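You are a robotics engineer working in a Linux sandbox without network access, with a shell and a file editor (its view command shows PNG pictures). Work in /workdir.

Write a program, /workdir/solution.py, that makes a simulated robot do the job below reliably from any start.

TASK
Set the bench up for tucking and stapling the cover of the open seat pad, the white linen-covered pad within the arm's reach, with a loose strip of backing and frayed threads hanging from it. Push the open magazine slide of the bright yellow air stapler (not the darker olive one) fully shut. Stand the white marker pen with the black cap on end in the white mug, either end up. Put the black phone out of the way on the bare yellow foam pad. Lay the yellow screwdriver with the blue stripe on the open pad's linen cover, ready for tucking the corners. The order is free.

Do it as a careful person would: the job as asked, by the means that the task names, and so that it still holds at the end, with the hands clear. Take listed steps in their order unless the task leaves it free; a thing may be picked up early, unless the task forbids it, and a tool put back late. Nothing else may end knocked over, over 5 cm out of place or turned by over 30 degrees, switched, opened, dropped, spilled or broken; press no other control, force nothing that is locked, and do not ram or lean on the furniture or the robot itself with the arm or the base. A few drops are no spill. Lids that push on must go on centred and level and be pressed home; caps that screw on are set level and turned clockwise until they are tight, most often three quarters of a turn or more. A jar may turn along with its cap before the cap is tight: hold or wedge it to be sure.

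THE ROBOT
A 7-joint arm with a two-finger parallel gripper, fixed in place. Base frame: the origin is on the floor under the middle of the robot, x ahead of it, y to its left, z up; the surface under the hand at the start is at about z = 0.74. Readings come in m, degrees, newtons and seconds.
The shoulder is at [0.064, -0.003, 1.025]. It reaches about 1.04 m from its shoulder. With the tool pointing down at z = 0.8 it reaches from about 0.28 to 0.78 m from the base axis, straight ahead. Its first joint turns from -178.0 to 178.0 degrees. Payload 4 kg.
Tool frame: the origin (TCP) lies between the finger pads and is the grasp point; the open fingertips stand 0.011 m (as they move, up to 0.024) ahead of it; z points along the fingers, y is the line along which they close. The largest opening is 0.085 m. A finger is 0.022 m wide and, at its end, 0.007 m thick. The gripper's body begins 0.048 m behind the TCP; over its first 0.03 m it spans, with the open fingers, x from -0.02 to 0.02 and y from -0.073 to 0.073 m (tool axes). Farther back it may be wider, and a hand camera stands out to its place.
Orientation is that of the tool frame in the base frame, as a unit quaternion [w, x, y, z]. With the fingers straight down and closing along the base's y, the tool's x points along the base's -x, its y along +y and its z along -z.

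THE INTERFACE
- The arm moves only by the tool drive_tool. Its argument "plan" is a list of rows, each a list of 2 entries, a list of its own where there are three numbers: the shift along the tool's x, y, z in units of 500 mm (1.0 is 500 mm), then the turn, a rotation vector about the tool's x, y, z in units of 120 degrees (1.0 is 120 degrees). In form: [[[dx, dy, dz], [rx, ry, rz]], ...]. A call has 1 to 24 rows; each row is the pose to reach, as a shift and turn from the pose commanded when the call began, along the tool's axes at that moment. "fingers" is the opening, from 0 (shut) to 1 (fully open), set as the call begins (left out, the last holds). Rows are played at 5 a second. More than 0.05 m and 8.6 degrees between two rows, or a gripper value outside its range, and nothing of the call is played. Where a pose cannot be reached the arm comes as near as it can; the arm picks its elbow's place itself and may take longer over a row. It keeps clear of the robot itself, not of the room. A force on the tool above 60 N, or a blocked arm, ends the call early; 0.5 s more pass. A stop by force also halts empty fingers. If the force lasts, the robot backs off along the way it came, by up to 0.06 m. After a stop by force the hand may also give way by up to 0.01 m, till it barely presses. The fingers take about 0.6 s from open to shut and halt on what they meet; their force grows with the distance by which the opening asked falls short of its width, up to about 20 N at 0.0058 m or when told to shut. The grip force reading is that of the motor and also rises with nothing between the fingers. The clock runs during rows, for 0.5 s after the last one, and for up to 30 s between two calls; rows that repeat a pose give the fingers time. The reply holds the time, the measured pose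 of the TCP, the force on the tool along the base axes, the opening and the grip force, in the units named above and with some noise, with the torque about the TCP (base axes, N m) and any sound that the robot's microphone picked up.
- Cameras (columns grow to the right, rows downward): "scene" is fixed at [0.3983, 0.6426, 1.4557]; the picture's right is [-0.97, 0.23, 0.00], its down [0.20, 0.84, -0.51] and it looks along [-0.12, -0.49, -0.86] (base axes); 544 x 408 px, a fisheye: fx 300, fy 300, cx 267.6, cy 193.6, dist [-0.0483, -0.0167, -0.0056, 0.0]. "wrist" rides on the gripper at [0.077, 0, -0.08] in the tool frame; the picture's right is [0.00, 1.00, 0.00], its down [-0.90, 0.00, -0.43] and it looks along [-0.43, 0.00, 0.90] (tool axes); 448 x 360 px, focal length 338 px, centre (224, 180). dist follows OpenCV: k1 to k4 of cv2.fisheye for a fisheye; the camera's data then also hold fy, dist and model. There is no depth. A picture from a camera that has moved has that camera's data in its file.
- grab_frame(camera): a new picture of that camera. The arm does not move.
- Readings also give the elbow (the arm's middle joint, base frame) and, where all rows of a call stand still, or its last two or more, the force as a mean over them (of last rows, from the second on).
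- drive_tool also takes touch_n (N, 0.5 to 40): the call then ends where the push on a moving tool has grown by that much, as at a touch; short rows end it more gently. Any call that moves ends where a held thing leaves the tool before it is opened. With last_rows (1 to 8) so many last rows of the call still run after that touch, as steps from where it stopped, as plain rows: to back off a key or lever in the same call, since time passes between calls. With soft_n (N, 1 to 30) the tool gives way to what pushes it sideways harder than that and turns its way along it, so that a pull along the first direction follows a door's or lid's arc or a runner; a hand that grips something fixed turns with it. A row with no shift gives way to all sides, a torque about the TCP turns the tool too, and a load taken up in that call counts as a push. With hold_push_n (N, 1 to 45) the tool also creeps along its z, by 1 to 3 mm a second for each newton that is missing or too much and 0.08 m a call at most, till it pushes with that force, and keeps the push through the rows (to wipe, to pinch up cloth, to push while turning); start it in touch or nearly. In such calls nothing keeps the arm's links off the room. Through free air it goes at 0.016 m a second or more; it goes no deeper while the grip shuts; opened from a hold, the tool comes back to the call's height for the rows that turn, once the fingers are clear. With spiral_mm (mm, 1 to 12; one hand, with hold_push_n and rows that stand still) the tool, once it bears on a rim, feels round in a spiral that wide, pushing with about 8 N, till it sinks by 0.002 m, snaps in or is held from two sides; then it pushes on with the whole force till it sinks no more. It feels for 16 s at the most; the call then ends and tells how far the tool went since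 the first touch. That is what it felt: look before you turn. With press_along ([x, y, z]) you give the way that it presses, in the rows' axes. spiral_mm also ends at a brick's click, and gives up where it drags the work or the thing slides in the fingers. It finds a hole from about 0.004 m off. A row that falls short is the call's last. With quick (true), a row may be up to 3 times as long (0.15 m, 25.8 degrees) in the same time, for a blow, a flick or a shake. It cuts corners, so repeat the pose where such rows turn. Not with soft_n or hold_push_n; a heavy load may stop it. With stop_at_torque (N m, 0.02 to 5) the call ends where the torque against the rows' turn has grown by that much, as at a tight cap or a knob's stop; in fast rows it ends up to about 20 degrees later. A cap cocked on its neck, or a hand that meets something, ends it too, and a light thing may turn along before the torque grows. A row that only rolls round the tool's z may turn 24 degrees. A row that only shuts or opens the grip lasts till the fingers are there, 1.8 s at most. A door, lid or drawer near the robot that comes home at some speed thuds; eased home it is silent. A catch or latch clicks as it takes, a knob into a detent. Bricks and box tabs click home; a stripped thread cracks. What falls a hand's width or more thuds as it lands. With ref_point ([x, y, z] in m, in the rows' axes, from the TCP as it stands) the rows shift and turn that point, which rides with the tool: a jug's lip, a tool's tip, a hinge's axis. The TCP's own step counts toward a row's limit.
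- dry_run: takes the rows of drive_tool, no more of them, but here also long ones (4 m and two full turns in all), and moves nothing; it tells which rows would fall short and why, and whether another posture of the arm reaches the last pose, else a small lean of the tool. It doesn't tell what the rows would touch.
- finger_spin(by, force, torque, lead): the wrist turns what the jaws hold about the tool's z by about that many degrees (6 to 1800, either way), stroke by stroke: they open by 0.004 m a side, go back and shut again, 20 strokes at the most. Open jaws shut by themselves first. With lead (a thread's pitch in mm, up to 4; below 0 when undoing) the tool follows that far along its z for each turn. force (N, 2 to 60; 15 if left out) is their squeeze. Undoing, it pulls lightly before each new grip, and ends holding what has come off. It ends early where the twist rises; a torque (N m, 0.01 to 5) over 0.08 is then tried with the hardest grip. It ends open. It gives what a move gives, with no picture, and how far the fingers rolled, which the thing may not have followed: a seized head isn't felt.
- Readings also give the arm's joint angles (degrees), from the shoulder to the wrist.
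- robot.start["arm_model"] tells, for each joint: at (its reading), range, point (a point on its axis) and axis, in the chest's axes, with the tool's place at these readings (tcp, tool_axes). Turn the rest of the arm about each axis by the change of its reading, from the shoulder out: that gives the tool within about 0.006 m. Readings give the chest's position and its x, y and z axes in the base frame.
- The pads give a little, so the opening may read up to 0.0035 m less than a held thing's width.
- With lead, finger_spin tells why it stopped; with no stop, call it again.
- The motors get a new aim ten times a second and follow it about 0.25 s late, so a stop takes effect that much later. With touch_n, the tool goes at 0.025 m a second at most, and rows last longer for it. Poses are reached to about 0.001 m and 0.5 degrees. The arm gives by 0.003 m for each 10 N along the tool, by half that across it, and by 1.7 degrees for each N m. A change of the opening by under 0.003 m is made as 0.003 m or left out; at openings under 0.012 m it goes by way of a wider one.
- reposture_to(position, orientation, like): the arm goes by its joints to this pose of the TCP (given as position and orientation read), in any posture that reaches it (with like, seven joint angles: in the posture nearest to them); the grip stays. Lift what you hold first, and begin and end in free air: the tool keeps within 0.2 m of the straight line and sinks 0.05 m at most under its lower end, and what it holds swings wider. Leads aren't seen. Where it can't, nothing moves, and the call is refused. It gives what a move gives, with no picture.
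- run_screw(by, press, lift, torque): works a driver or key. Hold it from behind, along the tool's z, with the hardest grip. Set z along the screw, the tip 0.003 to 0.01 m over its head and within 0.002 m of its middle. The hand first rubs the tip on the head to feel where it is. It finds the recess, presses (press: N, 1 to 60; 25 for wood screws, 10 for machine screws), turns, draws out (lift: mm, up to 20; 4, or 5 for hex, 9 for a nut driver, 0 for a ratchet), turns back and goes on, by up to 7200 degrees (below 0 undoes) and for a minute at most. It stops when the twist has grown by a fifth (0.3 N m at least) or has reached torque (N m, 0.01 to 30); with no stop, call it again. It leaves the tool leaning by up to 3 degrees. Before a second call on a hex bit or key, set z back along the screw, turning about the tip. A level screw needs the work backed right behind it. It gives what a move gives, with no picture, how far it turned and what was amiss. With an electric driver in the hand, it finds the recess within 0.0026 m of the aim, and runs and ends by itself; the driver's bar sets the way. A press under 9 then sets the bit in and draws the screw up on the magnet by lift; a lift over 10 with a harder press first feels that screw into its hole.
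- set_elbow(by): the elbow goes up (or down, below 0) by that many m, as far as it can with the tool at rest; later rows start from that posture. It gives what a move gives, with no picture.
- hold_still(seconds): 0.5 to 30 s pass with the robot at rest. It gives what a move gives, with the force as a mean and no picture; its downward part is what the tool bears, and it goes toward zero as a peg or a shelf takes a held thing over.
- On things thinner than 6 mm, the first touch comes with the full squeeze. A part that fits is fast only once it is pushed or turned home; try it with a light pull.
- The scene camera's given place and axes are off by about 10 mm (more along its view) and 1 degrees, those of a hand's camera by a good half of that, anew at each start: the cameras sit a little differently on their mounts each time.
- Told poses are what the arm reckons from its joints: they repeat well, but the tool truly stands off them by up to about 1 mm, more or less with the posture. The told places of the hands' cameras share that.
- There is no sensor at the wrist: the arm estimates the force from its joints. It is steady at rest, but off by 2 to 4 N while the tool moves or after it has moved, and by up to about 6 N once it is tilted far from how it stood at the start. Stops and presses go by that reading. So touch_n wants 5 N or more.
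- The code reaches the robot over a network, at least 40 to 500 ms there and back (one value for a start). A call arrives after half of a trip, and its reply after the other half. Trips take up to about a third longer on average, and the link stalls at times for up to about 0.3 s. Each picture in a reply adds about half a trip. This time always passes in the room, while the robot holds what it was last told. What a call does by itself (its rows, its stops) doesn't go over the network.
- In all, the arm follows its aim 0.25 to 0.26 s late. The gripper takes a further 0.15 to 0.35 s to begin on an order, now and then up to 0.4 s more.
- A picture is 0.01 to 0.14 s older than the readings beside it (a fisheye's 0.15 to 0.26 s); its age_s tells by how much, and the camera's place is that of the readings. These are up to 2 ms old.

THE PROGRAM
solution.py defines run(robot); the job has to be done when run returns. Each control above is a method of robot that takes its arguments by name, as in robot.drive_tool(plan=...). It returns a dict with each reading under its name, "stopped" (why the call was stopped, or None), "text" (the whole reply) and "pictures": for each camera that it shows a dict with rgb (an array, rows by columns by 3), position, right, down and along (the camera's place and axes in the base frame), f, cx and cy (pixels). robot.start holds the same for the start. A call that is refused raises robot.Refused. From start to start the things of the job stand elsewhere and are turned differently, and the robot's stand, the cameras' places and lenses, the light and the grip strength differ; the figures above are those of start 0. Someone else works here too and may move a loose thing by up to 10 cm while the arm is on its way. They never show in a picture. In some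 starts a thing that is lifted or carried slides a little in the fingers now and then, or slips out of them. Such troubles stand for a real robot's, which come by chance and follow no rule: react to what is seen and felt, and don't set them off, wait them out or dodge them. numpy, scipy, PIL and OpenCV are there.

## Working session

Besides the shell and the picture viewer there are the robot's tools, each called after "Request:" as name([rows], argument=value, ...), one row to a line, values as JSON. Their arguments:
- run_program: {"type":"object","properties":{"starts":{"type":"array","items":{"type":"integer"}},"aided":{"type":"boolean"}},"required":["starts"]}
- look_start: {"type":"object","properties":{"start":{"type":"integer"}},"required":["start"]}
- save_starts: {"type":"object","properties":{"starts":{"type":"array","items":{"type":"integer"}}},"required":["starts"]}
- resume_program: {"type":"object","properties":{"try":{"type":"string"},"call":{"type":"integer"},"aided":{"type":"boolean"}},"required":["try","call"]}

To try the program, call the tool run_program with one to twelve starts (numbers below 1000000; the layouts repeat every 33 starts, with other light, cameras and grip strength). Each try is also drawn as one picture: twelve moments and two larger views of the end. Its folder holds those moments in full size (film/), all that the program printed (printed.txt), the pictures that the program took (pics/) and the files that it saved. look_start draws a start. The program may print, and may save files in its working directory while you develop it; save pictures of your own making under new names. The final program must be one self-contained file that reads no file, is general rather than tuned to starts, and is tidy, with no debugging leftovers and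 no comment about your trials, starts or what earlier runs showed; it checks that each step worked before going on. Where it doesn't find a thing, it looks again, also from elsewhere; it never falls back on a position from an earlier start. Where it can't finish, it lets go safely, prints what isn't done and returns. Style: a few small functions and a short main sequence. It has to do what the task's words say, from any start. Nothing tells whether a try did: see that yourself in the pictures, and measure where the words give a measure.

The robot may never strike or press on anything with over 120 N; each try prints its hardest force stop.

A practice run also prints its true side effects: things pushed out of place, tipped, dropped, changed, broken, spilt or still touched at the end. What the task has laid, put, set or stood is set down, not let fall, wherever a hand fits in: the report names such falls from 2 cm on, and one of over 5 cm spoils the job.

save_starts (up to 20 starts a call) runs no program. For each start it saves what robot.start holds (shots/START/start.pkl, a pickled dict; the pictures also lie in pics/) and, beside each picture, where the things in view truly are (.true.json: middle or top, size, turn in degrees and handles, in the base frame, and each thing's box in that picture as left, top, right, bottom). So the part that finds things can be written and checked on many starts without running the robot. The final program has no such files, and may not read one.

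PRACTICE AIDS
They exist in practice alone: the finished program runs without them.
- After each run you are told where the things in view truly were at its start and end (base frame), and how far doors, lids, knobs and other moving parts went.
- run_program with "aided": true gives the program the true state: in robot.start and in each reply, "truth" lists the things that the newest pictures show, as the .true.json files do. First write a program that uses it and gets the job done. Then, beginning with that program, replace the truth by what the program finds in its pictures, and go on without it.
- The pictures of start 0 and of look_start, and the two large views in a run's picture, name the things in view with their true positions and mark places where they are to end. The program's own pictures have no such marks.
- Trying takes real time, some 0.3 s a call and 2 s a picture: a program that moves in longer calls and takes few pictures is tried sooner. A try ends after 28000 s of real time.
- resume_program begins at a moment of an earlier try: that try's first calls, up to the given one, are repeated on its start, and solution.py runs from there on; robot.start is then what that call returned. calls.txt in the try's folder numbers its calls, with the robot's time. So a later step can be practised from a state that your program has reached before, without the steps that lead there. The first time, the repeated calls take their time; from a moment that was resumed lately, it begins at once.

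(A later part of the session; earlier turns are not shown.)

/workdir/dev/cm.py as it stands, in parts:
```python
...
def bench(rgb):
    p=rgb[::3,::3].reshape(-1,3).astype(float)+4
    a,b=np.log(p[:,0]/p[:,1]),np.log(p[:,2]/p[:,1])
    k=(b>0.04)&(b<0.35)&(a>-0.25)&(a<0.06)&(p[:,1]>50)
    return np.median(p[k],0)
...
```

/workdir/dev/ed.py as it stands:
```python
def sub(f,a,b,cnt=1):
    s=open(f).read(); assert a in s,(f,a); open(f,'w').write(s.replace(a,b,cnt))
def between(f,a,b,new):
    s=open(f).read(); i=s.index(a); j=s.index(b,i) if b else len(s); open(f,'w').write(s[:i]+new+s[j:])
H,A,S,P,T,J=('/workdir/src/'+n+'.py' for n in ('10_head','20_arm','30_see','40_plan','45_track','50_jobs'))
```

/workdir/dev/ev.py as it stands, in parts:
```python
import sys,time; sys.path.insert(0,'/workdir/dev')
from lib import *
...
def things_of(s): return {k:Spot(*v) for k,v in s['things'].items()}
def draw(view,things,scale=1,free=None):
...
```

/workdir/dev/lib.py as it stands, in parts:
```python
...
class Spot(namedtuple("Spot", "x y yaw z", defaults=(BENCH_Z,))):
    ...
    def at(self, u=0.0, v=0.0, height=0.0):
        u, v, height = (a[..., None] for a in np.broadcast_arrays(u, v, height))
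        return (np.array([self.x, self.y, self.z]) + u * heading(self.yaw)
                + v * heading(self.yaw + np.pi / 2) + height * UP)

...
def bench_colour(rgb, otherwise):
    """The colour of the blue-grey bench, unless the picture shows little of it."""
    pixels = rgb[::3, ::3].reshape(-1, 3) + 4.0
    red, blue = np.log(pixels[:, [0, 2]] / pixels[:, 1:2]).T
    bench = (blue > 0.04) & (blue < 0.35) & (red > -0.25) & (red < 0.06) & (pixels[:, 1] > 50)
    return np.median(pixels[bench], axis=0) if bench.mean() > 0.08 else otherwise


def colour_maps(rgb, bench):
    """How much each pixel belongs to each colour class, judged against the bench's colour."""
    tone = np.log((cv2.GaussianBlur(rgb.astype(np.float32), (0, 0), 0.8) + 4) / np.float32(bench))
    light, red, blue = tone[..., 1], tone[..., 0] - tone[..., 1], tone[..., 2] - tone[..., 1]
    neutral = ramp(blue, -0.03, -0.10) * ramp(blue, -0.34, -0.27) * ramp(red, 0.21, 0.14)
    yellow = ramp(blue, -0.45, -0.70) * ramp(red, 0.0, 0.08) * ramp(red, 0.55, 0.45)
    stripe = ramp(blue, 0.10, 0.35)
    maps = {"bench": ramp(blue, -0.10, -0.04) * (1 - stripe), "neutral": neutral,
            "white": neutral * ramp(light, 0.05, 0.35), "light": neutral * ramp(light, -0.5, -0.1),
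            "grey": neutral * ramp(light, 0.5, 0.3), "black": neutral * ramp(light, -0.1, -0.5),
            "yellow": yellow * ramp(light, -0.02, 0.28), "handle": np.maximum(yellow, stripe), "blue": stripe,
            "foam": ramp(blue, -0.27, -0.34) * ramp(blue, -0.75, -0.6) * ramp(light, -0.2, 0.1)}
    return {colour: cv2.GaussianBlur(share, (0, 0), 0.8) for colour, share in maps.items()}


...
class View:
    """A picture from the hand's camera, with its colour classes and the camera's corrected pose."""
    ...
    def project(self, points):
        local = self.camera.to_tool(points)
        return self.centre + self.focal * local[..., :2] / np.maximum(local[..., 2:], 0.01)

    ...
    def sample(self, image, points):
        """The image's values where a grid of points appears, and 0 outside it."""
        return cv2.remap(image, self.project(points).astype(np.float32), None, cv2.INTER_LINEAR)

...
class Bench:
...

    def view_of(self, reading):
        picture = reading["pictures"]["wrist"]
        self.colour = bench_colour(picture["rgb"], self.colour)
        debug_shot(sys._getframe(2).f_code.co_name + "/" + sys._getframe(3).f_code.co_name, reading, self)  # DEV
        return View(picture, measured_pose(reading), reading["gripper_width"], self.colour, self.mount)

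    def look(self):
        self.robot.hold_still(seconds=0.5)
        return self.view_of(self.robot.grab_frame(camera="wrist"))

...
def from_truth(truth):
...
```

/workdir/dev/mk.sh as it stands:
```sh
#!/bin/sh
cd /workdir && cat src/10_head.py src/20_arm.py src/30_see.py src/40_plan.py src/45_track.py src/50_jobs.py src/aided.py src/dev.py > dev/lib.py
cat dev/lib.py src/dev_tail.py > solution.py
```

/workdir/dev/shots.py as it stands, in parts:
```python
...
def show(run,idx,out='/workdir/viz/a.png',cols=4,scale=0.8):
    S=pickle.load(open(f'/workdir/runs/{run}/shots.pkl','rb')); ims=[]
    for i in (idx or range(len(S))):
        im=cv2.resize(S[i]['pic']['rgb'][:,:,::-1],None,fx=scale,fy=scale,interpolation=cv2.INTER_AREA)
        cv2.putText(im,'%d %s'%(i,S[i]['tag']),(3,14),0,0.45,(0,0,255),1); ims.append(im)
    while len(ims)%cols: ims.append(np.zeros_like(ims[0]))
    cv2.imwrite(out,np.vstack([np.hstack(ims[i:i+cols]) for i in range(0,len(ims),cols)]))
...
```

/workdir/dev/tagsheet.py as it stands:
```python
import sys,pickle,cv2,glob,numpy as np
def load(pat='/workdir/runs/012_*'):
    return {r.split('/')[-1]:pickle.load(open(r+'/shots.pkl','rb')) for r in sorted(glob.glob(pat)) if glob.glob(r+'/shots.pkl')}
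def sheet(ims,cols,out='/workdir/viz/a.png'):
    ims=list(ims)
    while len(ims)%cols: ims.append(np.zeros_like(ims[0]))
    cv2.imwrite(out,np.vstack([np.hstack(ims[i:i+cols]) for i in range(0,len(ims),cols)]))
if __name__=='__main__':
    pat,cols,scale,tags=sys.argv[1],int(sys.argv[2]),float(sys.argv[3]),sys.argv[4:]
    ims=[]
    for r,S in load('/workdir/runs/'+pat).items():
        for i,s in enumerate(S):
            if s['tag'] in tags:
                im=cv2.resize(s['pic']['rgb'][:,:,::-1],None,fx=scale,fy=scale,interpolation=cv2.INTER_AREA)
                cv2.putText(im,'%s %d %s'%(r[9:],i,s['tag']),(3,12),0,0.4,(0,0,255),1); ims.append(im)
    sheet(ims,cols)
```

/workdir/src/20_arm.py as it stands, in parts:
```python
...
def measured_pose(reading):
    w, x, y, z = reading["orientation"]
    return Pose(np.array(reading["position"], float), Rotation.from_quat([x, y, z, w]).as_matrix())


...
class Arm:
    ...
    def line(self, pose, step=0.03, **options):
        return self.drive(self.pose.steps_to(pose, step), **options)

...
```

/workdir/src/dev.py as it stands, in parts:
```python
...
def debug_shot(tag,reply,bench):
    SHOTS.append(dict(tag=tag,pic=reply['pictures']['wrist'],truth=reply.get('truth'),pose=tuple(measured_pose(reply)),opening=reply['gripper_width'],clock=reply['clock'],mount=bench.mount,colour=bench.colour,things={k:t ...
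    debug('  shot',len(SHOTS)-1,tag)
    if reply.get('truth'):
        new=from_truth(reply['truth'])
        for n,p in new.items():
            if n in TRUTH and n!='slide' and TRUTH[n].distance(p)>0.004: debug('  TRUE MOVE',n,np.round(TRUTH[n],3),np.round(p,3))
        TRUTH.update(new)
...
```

```bash
cd /workdir && python3 - <<'EOF'
import sys; sys.path.insert(0,'dev')
from ed import *
between(T,'    def view_of(','    def look(self)','''    def view_of(self, reply):
        picture = reply["pictures"]["wrist"]
        self.colour = bench_colour(picture["rgb"], self.colour)
        debug_shot(sys._getframe(2).f_code.co_name + "/" + sys._getframe(3).f_code.co_name, reply, self)  # DEV
        return View(picture, self.arm.pose, self.arm.opening, self.colour, self.mount)

''')
sub(T,'''        self.robot.hold_still(seconds=0.5)
''','''        self.arm.reading = self.robot.hold_still(seconds=0.5)
''')
sub('src/dev.py',"pose=tuple(measured_pose(reply)),opening=reply['gripper_width'],clock=reply['clock']","pose=tuple(bench.arm.pose),opening=bench.arm.opening,clock=bench.arm.reading['clock']")
EOF
dev/mk.sh
```

```text
(no output)
```

Request:
run_program(starts=[4], aided=true)

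```text
start 4: the program ran to its end; ended at 472 s after 231 calls; force stops 0; side effects: none; picture: runs/015_start4/film.png
truly, at the start (base frame, m): yellow air stapler magazine slide middle [0.488, -0.068, 0.762], slid to 0.08 (shut 0.0, open 0.11); mobile phone middle [0.544, -0.288, 0.745], turned -141.0 degrees; foam of the bare seat pad top [1.03, -0.15, 0.796], turned -94.0 degrees; marker pen middle [0.541, -0.464, 0.749], turned -81.0 degrees; mug middle [0.663, -0.518, 0.787], turned -104.0 degrees; blue-striped screwdriver middle [0.72, 0.026, 0.755], turned -90.0 degrees; linen cover middle [0.567, 0.499, 0.778], its own corners [[0.24, 0.614, 0.743], [0.428, 0.223, 0.751], [0.848, 0.367, 0.742], [0.717, 0.77, 0.742]], 83% lying open; yellow air stapler hose coupler middle [0.469, 0.01, 0.762], turned -90.0 degrees; yellow air stapler trigger middle [0.623, -0.03, 0.762], turned to -0.0 degrees (shut 0.0, open 14.0); yellow air stapler middle [0.595, -0.008, 0.762], turned -90.0 degrees; loose thread middle [0.717, -0.126, 0.741]
truly, at the end (base frame, m): yellow air stapler magazine slide middle [0.604, -0.063, 0.762], slid to 0.0 (shut 0.0, open 0.11); mobile phone middle [0.965, -0.053, 0.801], turned -91.0 degrees; foam of the bare seat pad top [1.03, -0.15, 0.796], turned -94.0 degrees; marker pen middle [0.675, -0.497, 0.814], turned -6.0 degrees; mug middle [0.663, -0.518, 0.787], turned -104.0 degrees; blue-striped screwdriver middle [0.463, 0.461, 0.811], turned -71.0 degrees; linen cover middle [0.567, 0.499, 0.778], its own corners [[0.238, 0.615, 0.748], [0.428, 0.223, 0.751], [0.848, 0.367, 0.742], [0.717, 0.77, 0.742]], 83% lying open
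truly, parts that move: yellow air stapler magazine slide slides from 0 (shut) to 110 (open) mm: 80 at the start, -0 to 80 on the way, 0 at the end; yellow air stapler trigger turns from 0 (shut) to 14 (open) degrees: -0 at the start, -0 to -0 on the way, -0 at the end
Done: shut the stapler's magazine.
Done: lay the screwdriver on the linen pad.
Done: put the phone on the foam pad.
Done: stand the marker in the mug.
```

```bash
cd /workdir && grep -v "^   t=" runs/015_start4/log.txt | sed 's/np.float64//g; s/np.float32//g' | cut -c1-220; grep "NOT ARR" runs/015_start4/log.txt | cut -c1-200
```

```text
  shot 0 run/run
  shot 1 survey/run
  shot 2 survey/run
  shot 3 survey/run
  shot 4 survey/run
  shot 5 survey/run
  shot 6 survey/run
    sight foam q 0.92 seen 0.50 ok [ 1.026 -0.145 -0.067  0.74 ] err -4.5 -4.7 0.2
    sight linen q 0.63 seen 0.98 ok [0.552 0.493 0.347 0.74 ] err -16.6 -1.0 0.9
    sight stapler q 0.52 seen 1.00 ok [ 0.591 -0.006 -0.003  0.74 ] err -4.2 2.3 -0.2
    sight mug q 0.85 seen 1.00 ok [ 0.661 -0.493  4.51   0.74 ] err -5.8 -7.7 2.4
    sight phone q 0.89 seen 1.00 ok [ 0.541 -0.284  2.261  0.74 ] err -5.4 -0.1 0.5
    sight marker q 0.66 seen 1.00 ok [ 0.539 -0.459  4.857  0.74 ] err -5.3 -1.6 -0.7
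    sight screwdriver q 0.69 seen 0.97 ok [0.713 0.029 4.717 0.74 ] err -2.9 -6.7 0.2
  shot 7 look_at/locate
    sight phone q 0.92 seen 1.00 ok [ 0.538 -0.284  2.243  0.74 ] err -6.6 -2.5 -0.5
    sight marker q 0.77 seen 0.97 ok [ 0.537 -0.46   4.859  0.74 ] err -4.2 -3.7 -0.6
  shot 8 look_at/calibrate
    sight phone q 0.94 seen 1.00 ok [ 0.546 -0.28   2.247  0.74 ] err -5.4 6.4 -0.3
  shot 9 look_at/calibrate
    sight phone q 0.92 seen 1.00 ok [ 0.54  -0.28  -0.871  0.74 ] err -8.5 2.0 1.1
  shot 10 look_at/calibrate
    sight phone q 0.91 seen 1.00 ok [ 0.541 -0.288  2.256  0.74 ] err -1.6 -2.8 0.3
  shot 11 look_at/calibrate
    sight phone q 0.91 seen 1.00 ok [ 0.535 -0.284  2.264  0.74 ] err -8.8 -4.7 0.7
  shot 12 look_at/calibrate
    sight phone q 0.93 seen 1.00 ok [ 0.543 -0.296  2.251  0.74 ] err 5.5 -5.9 -0.0
mount [-4.87 -4.12 -7.91  0.37  0.63  0.26] [-0.   0.5 -0.9  0.2  0.   0.7  0.3 -0.8 -1.4 -0.2  0.2  0.5 -0.3 -0.1
  1.1 -1.  -0.8 -1.   0.5  0.9  0.4]
    sight foam q 0.96 seen 0.50 ok [ 1.032 -0.154 -0.07   0.74 ] err 3.8 2.5 0.0
    sight linen q 0.85 seen 0.92 ok [0.577 0.501 0.343 0.74 ] err 9.8 -1.3 0.7
    sight stapler q 0.52 seen 0.90 ok [ 0.601 -0.007 -0.017  0.74 ] err 6.3 0.9 -1.0
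    sight mug q 0.83 seen 1.00 ok [ 0.668 -0.502  4.394  0.74 ] err 0.7 1.1 -4.2
    sight marker q 0.67 seen 1.00 ok [ 0.542 -0.464  4.847  0.74 ] err -0.3 1.4 -1.3
    sight screwdriver q 0.69 seen 0.96 ok [0.722 0.028 4.709 0.74 ] err -2.0 2.0 -0.2
  shot 13 look_at/locate
    sight stapler q 0.50 seen 0.94 ok [ 0.603 -0.008 -0.015  0.74 ] err 8.1 -0.0 -0.9
GAP 0.0875 0.08
  shot 14 look_at/locate
    sight stapler q 0.51 seen 0.94 ok [ 0.603 -0.008 -0.017  0.74 ] err 7.9 -0.4 -1.0
GAP 0.1145 0.08
  shot 15 shut_slide/work_on
  shot 16 look_at/locate
  TRUE MOVE stapler [ 0.595 -0.008 -0.     0.74 ] [ 0.604 -0.005  0.04   0.74 ]
    sight stapler q 0.43 seen 0.84 ok [ 0.613 -0.005  0.028  0.74 ] err 9.1 -0.7 -0.7
GAP 0.0070 -0.0
  shot 17 look_at/locate
    sight stapler q 0.48 seen 0.93 ok [ 0.609 -0.006  0.027  0.74 ] err 4.9 -0.7 -0.7
GAP 0.0035 -0.0
  shot 18 shut_slide/work_on
  shot 19 look_at/locate
  TRUE MOVE screwdriver [ 0.721  0.026 -1.571  0.74 ] [ 0.73   0.029 -1.501  0.74 ]
  TRUE MOVE stapler [ 0.604 -0.005  0.04   0.74 ] [ 0.614 -0.003  0.07   0.74 ]
    sight stapler q 0.45 seen 0.83 ok [ 0.623 -0.003  0.054  0.74 ] err 8.4 -0.1 -0.9
    sight screwdriver q 0.45 seen 0.51 REJ [0.726 0.031 4.695 0.74 ] err -2.7 -4.1 -5.0
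GAP 0.0065 -0.0
  shot 20 look_at/locate
    sight stapler q 0.47 seen 0.79 ok [ 0.619 -0.003  0.063  0.74 ] err 5.3 0.1 -0.4
    sight screwdriver q 0.44 seen 0.66 REJ [0.725 0.03  4.7   0.74 ] err -1.8 -4.9 -4.7
GAP 0.0045 -0.0
  shot 21 shut_slide/work_on
  shot 22 look_at/locate
  TRUE MOVE screwdriver [ 0.73   0.029 -1.501  0.74 ] [ 0.742  0.037 -1.431  0.74 ]
  TRUE MOVE stapler [ 0.614 -0.003  0.07   0.74 ] [0.625 0.001 0.111 0.74 ]
    sight stapler q 0.43 seen 0.80 ok [0.633 0.001 0.091 0.74 ] err 8.7 -0.5 -1.1
    sight screwdriver q 0.44 seen 0.64 REJ [0.735 0.038 4.759 0.74 ] err -1.5 -6.4 -5.3
GAP 0.0065 -0.0
  shot 23 look_at/locate
    sight linen q 0.81 seen 1.00 ok [0.577 0.501 0.34  0.74 ] err 10.2 -1.3 0.6
    sight screwdriver q 0.55 seen 0.55 ok [0.745 0.034 4.891 0.74 ] err 3.5 2.4 2.2
  shot 24 look_at/locate
    sight screwdriver q 0.81 seen 0.87 ok [0.742 0.038 4.853 0.74 ] err -1.4 0.5 0.1
    sight stapler q 0.54 seen 0.85 ok [ 0.624 -0.     0.102  0.74 ] err -0.4 -0.6 -0.5
plan screwdriver [array([ 2.062, -0.082,  1.   ]), array([0., 0.]), array([10., 62.,  0., 35., -0., 83., 88.]), array([0.438, 0.539, 0.826]), array([55., 58., -0., 49., -0., 73., 53.])] 2.44
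  shot 25 reach_round/pick
    sight screwdriver q 0.78 seen 0.86 ok [0.742 0.037 4.857 0.74 ] err 0.4 -0.3 0.3
  shot 26 reach_round/pick
    sight screwdriver q 0.67 seen 0.86 ok [0.742 0.036 4.86  0.74 ] err 1.0 0.1 0.5
GRIP screwdriver 0.0296
dry every row is in reach
TOUCH screwdriver True -0.0020
  shot 27 look_at/locate
  TRUE MOVE screwdriver [ 0.742  0.037 -1.431  0.74 ] [ 0.463  0.461 -1.239  0.795]
    sight screwdriver q 0.75 seen 1.00 ok [ 0.463  0.464 -1.242  0.796] err -3.1 0.9 -0.1
DONE screwdriver
  shot 28 look_at/locate
    sight foam q 0.94 seen 0.54 ok [ 1.03  -0.142 -0.074  0.74 ] err -7.5 -0.5 -0.3
  shot 29 look_at/locate
    sight phone q 0.96 seen 1.00 ok [ 0.545 -0.288  2.247  0.74 ] err 0.5 0.6 -0.2
    sight marker q 0.79 seen 1.00 ok [ 0.542 -0.466  4.856  0.74 ] err 1.9 0.8 -0.8
plan phone [array([1.128, 0.   , 1.   ]), array([40.,  0.]), array([-14.,  33.,  -0., 129., -57., -28.,  24.]), array([ 0.963, -0.053,  0.814]), array([-4., 73., -0., 32., -3., 35.,  5.])] 2.51
  shot 30 reach_round/pick
    sight phone q 0.97 seen 1.00 ok [ 0.545 -0.287  2.244  0.74 ] err 0.2 1.1 -0.4
  shot 31 reach_round/pick
    sight phone q 0.99 seen 0.50 ok [ 0.544 -0.287  2.247  0.74 ] err -0.6 1.1 -0.3
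GRIP phone 0.08
dry every row is in reach
TOUCH phone True 0.0011
  shot 32 look_at/locate
  TRUE MOVE phone [ 0.544 -0.288 -0.89   0.74 ] [ 0.965 -0.053 -0.017  0.795]
    sight phone q 0.92 seen 1.00 ok [ 0.967 -0.053  3.099  0.796] err 1.7 0.1 -1.5
DONE phone
  shot 33 look_at/locate
    sight mug q 0.71 seen 1.00 ok [ 0.669 -0.499  4.452  0.74 ] err -1.7 0.8 -0.9
    sight marker q 0.73 seen 1.00 ok [ 0.541 -0.462  4.856  0.74 ] err -1.8 0.6 -0.8
  shot 34 look_at/locate
    sight marker q 0.79 seen 1.00 ok [ 0.543 -0.463  4.849  0.74 ] err -0.5 1.8 -1.2
plan marker [array([ 0.2  , -0.043,  0.   ]), array([30.,  0.]), array([-25.,  39.,  -0.,  95.,  44.,  37., -91.]), array([ 0.649, -0.498,  0.865]), array([-57.,  50.,  -0.,  73., -78.,  46., -71.])] 1.15
  shot 35 reach_round/pick
    sight marker q 0.85 seen 0.98 ok [ 0.542 -0.464  4.854  0.74 ] err 0.5 1.4 -0.9
  shot 36 reach_round/pick
    sight marker q 0.87 seen 0.93 ok [ 0.543 -0.464  4.856  0.74 ] err 0.5 1.8 -0.8
GRIP marker 0.0168
dry every row is in reach
  shot 37 enter_mug/deliver
  TRUE MOVE marker [ 0.541 -0.464 -1.414  0.74 ] [ 0.671 -0.498 -0.035  0.794]
MUG AT [0.97 0.61 0.45 1.  ] [8475. 3628. 3084. 8994.] Match(quality=(0.45687930445795055), seen=(0.5), spot=Spot(x=(0.6699077134750976), y=(-0.50086572998447), yaw=(4.752747970334272), z=0.74)) Spot(x=(0.668557819284039
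TOUCH marker True 0.0023
  shot 38 look_at/locate
  TRUE MOVE marker [ 0.671 -0.498 -0.035  0.794] [ 0.675 -0.497 -0.105  0.747]
    sight mug q 0.68 seen 1.00 ok [ 0.668 -0.499  4.46   0.74 ] err -1.6 0.6 -0.5
  shot 39 look_at/is_done
STANDS 0.99997455
DONE marker
  shot 40 look_at/locate
    sight stapler q 0.48 seen 1.00 ok [ 0.626 -0.     0.102  0.74 ] err 1.4 -1.0 -0.5
GAP -0.0005 0.0
DONE stapler
  shot 41 look_at/locate
    sight screwdriver q 0.69 seen 1.00 ok [ 0.463  0.464 -1.246  0.796] err -2.9 0.8 -0.4
DONE screwdriver
  shot 42 look_at/locate
    sight phone q 0.92 seen 1.00 ok [ 0.967 -0.052 -0.028  0.796] err 1.5 0.8 -0.6
DONE phone
  shot 43 look_at/locate
    sight mug q 0.68 seen 1.00 ok [ 0.669 -0.5    4.467  0.74 ] err -0.8 1.0 -0.1
  shot 44 look_at/is_done
STANDS 0.9999934
DONE marker
   t=248.6 [0.4387, 0.5392, 0.8237] F [-0.6, 1.1, -1.0] w 0.0296 [54, 59, -3, 51, 3, 70, 52] NOT ARRIVED 0.0227 0.5 stopped in row 8: the force on the tool changed by as much as was aske 
   t=252.2 [0.4372, 0.5392, 0.824] F [-0.5, 2.5, 0.6] w 0.0296 [54, 60, -3, 50, 3, 71, 52] NOT ARRIVED 0.0230 0.2 stopped in row 4: the force on the tool changed by as much as was aske 
   t=325.1 [0.9636, -0.0532, 0.8147] F [1.4, 1.0, 0.9] w 0.08 [2, 74, 24, 33, -35, 36, 17] NOT ARRIVED 0.0256 0.4 stopped in row 8: the force on the tool changed by as much as was aske 
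   t=327.9 [0.9635, -0.0532, 0.8152] F [1.0, 0.7, -0.2] w 0.08 [2, 74, 24, 33, -35, 36, 17] NOT ARRIVED 0.0261 0.2 stopped in row 4: the force on the tool changed by as much as was aske 
   t=400.0 [0.649, -0.4988, 0.8674] F [2.3, 0.9, -1.0] w 0.0168 [-77, 68, -44, 74, -43, 20, -75] NOT ARRIVED 0.0274 0.3 stopped in row 15: the force on the tool changed by as much as was ask 
   t=402.8 [0.6492, -0.4985, 0.8673] F [0.7, -0.3, 0.5] w 0.0168 [-77, 67, -43, 74, -43, 20, -76] NOT ARRIVED 0.0273 0.4 stopped in row 5: the force on the tool changed by as much as was aske 
```

View /workdir/runs/015_start4/film.png

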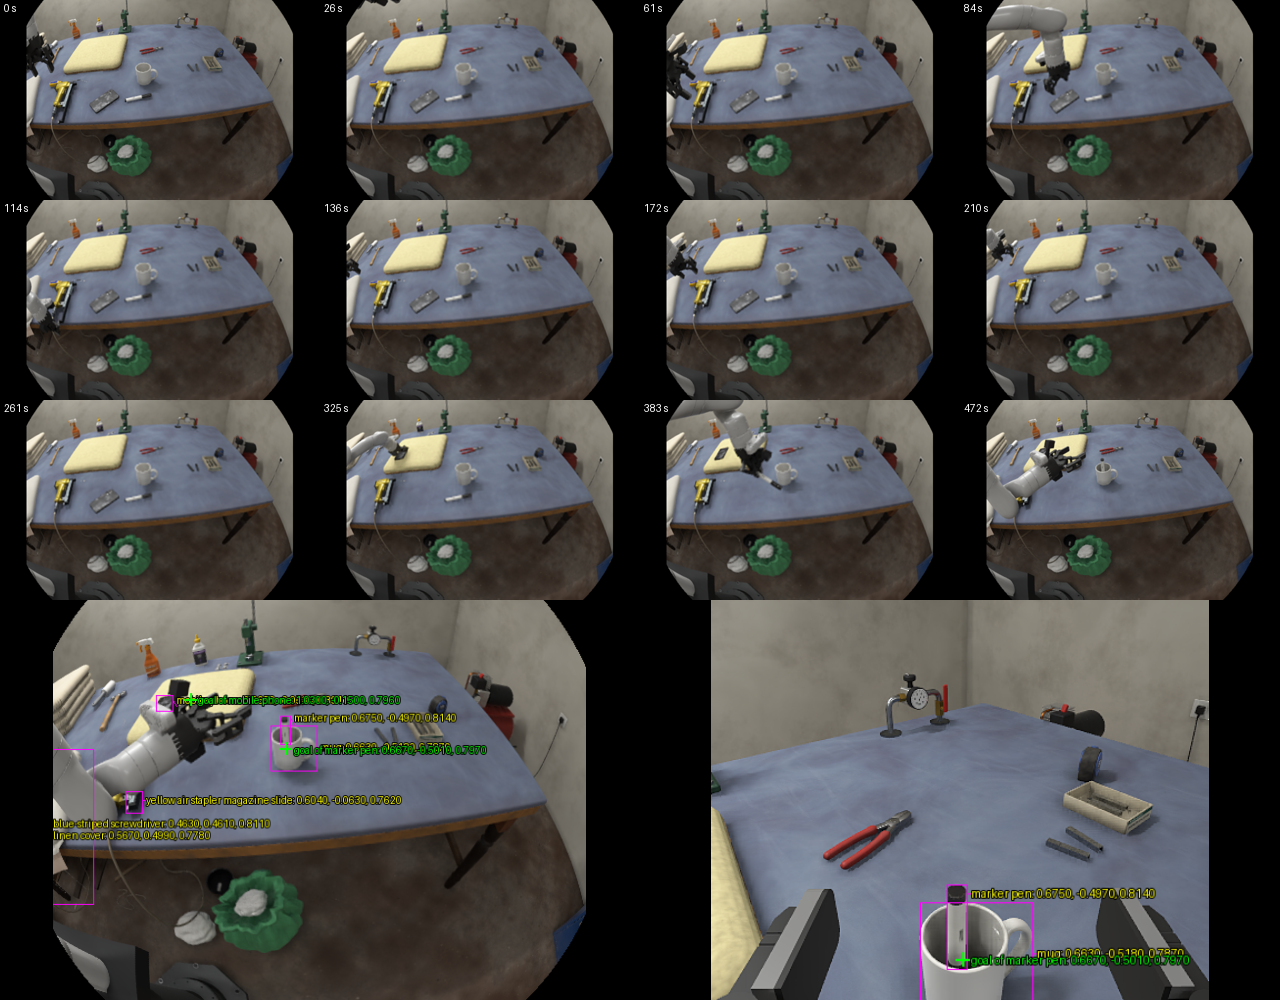

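```bash
cd /workdir && cat > dev/show.py <<'EOF'
import sys; sys.path.insert(0,'/workdir/dev')
from ev import *
# show.py cols scale run:idx,idx ...   (overlay = what was known after that shot)
ims=[]
for a in sys.argv[3:]:
    r,idx=a.split(':'); S=pickle.load(open('/workdir/runs/%s/shots.pkl'%r,'rb'))
    for i in map(int,idx.split(',')):
        im=draw(view_of(S[i]),things_of(S[min(i+1,len(S)-1)]),float(sys.argv[2]))
        cv2.putText(im,'%s %d %s'%(r,i,S[i]['tag']),(3,12),0,0.4,(0,255,255),1); ims.append(im)
tagsheet.sheet(ims,int(sys.argv[1]))
EOF
python3 dev/show.py 2 1.7 015_start4:13,14,15,16
```

```text
(no output)
```

View /workdir/viz/a.png

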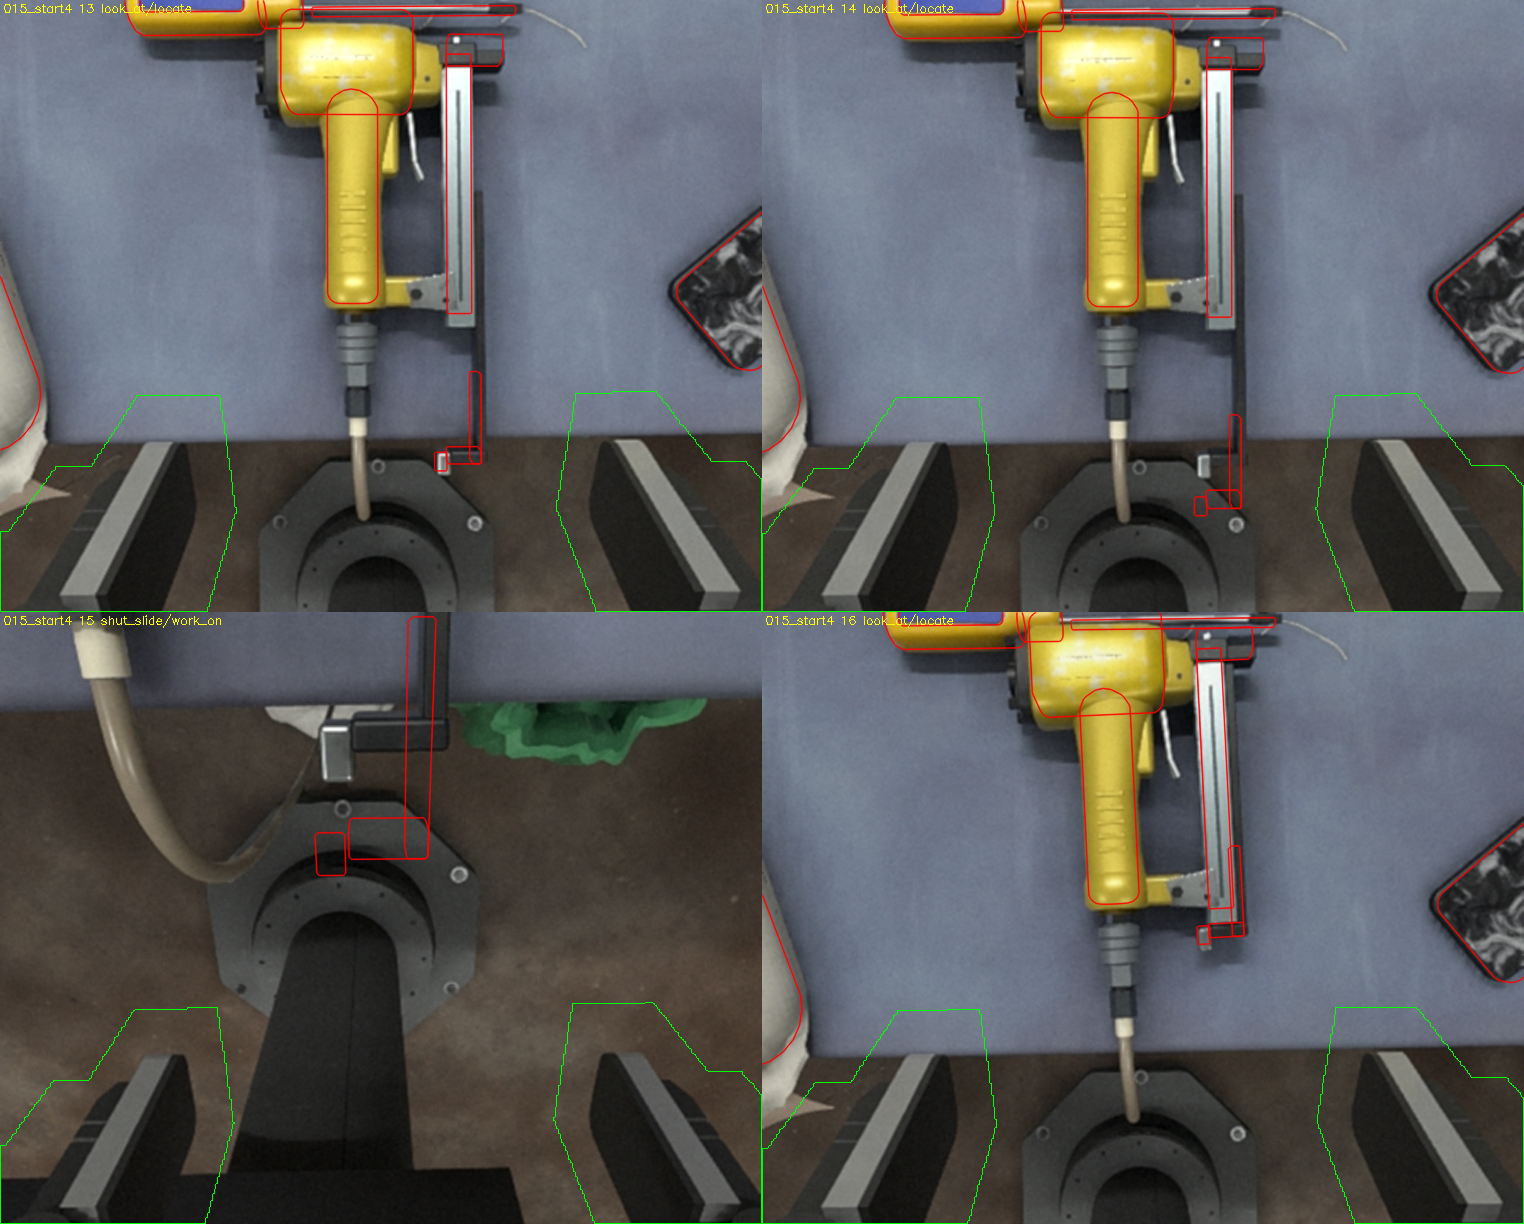

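```bash
cd /workdir && cat > /tmp/t5.py <<'EOF'
import sys; sys.path.insert(0,'/workdir/dev')
from ev import *
S=pickle.load(open('/workdir/runs/015_start4/shots.pkl','rb'))
s=S[40]; v=view_of(s); th=from_truth(s['truth']); sp=th['stapler']
us=np.arange(0.13,-0.17,-0.0004); vs=np.arange(0.10,-0.10,-0.0004)
V,U=np.meshgrid(vs,us); pts=sp.at(U,V,0.028)
im=cv2.remap(v.rgb[:,:,::-1].copy(),v.project(pts).astype(np.float32),None,cv2.INTER_CUBIC)
def grid(im):
    for u in np.arange(-0.16,0.13,0.02):
        y=int((0.13-u)/0.0004); cv2.line(im,(0,y),(499,y),(0,0,255),1) if 0 else cv2.line(im,(0,y),(12,y),(0,0,255),1); cv2.putText(im,'%d'%round(u*1000),(14,y+4),0,0.35,(0,255,255),1)
        for w in np.arange(-0.08,0.1,0.02): cv2.circle(im,(int((0.1-w)/0.0004),y),1,(0,0,255),-1)
    for w in np.arange(-0.08,0.1,0.02): cv2.putText(im,'%d'%round(w*1000),(int((0.1-w)/0.0004)-8,10),0,0.35,(0,255,255),1)
    return im
m1=np.dstack([v.sample(v.maps[c],pts) for c in ('light','yellow','handle')]); m2=np.dstack([v.sample(v.maps[c],pts) for c in ('bench','neutral','black')])
cv2.imwrite('/workdir/viz/a.png',np.hstack([grid(im),grid(np.uint8(m1*255)),grid(np.uint8(m2*255))]))
EOF
python3 /tmp/t5.py; grep -B3 -A4 click runs/015_start4/log.txt | cut -c1-150
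```

```text
   t=110.2 [0.3541, -0.0581, 0.835] F [0.9, 2.3, -0.7] w 0.0 [-12, 20, 0, 131, 0, 29, 10]   
   t=114.1 [0.3535, -0.0582, 0.7744] F [0.2, 1.9, 0.2] w 0.0 [-12, 31, 0, 134, 0, 15, 10]   
   t=118.9 [0.4523, -0.0601, 0.7751] F [-0.4, 1.8, -1.9] w 0.0 [-9, 36, 0, 116, -1, 28, 8]   
   t=121.1 [0.4829, -0.0616, 0.7744] F [-7.2, -1.3, 3.3] w 0.0 [-8, 39, 1, 110, -1, 32, 8]   click
   t=122.0 [0.4892, -0.0612, 0.7742] F [-0.2, -1.6, 0.0] w 0.0 [-8, 39, 1, 109, -1, 32, 8]   
   t=123.4 [0.4778, -0.0602, 0.7742] F [2.0, 2.1, 0.0] w 0.0 [-8, 38, 0, 111, -1, 30, 8]   
   t=124.8 [0.478, -0.0602, 0.8551] F [1.1, 1.5, 0.0] w 0.0 [-8, 29, 1, 108, -1, 43, 8]   
   t=126.6 [0.508, -0.0647, 0.9781] F [-0.7, 0.9, -0.4] w 0.0 [-8, 13, 0, 107, 0, 44, 8]   
```

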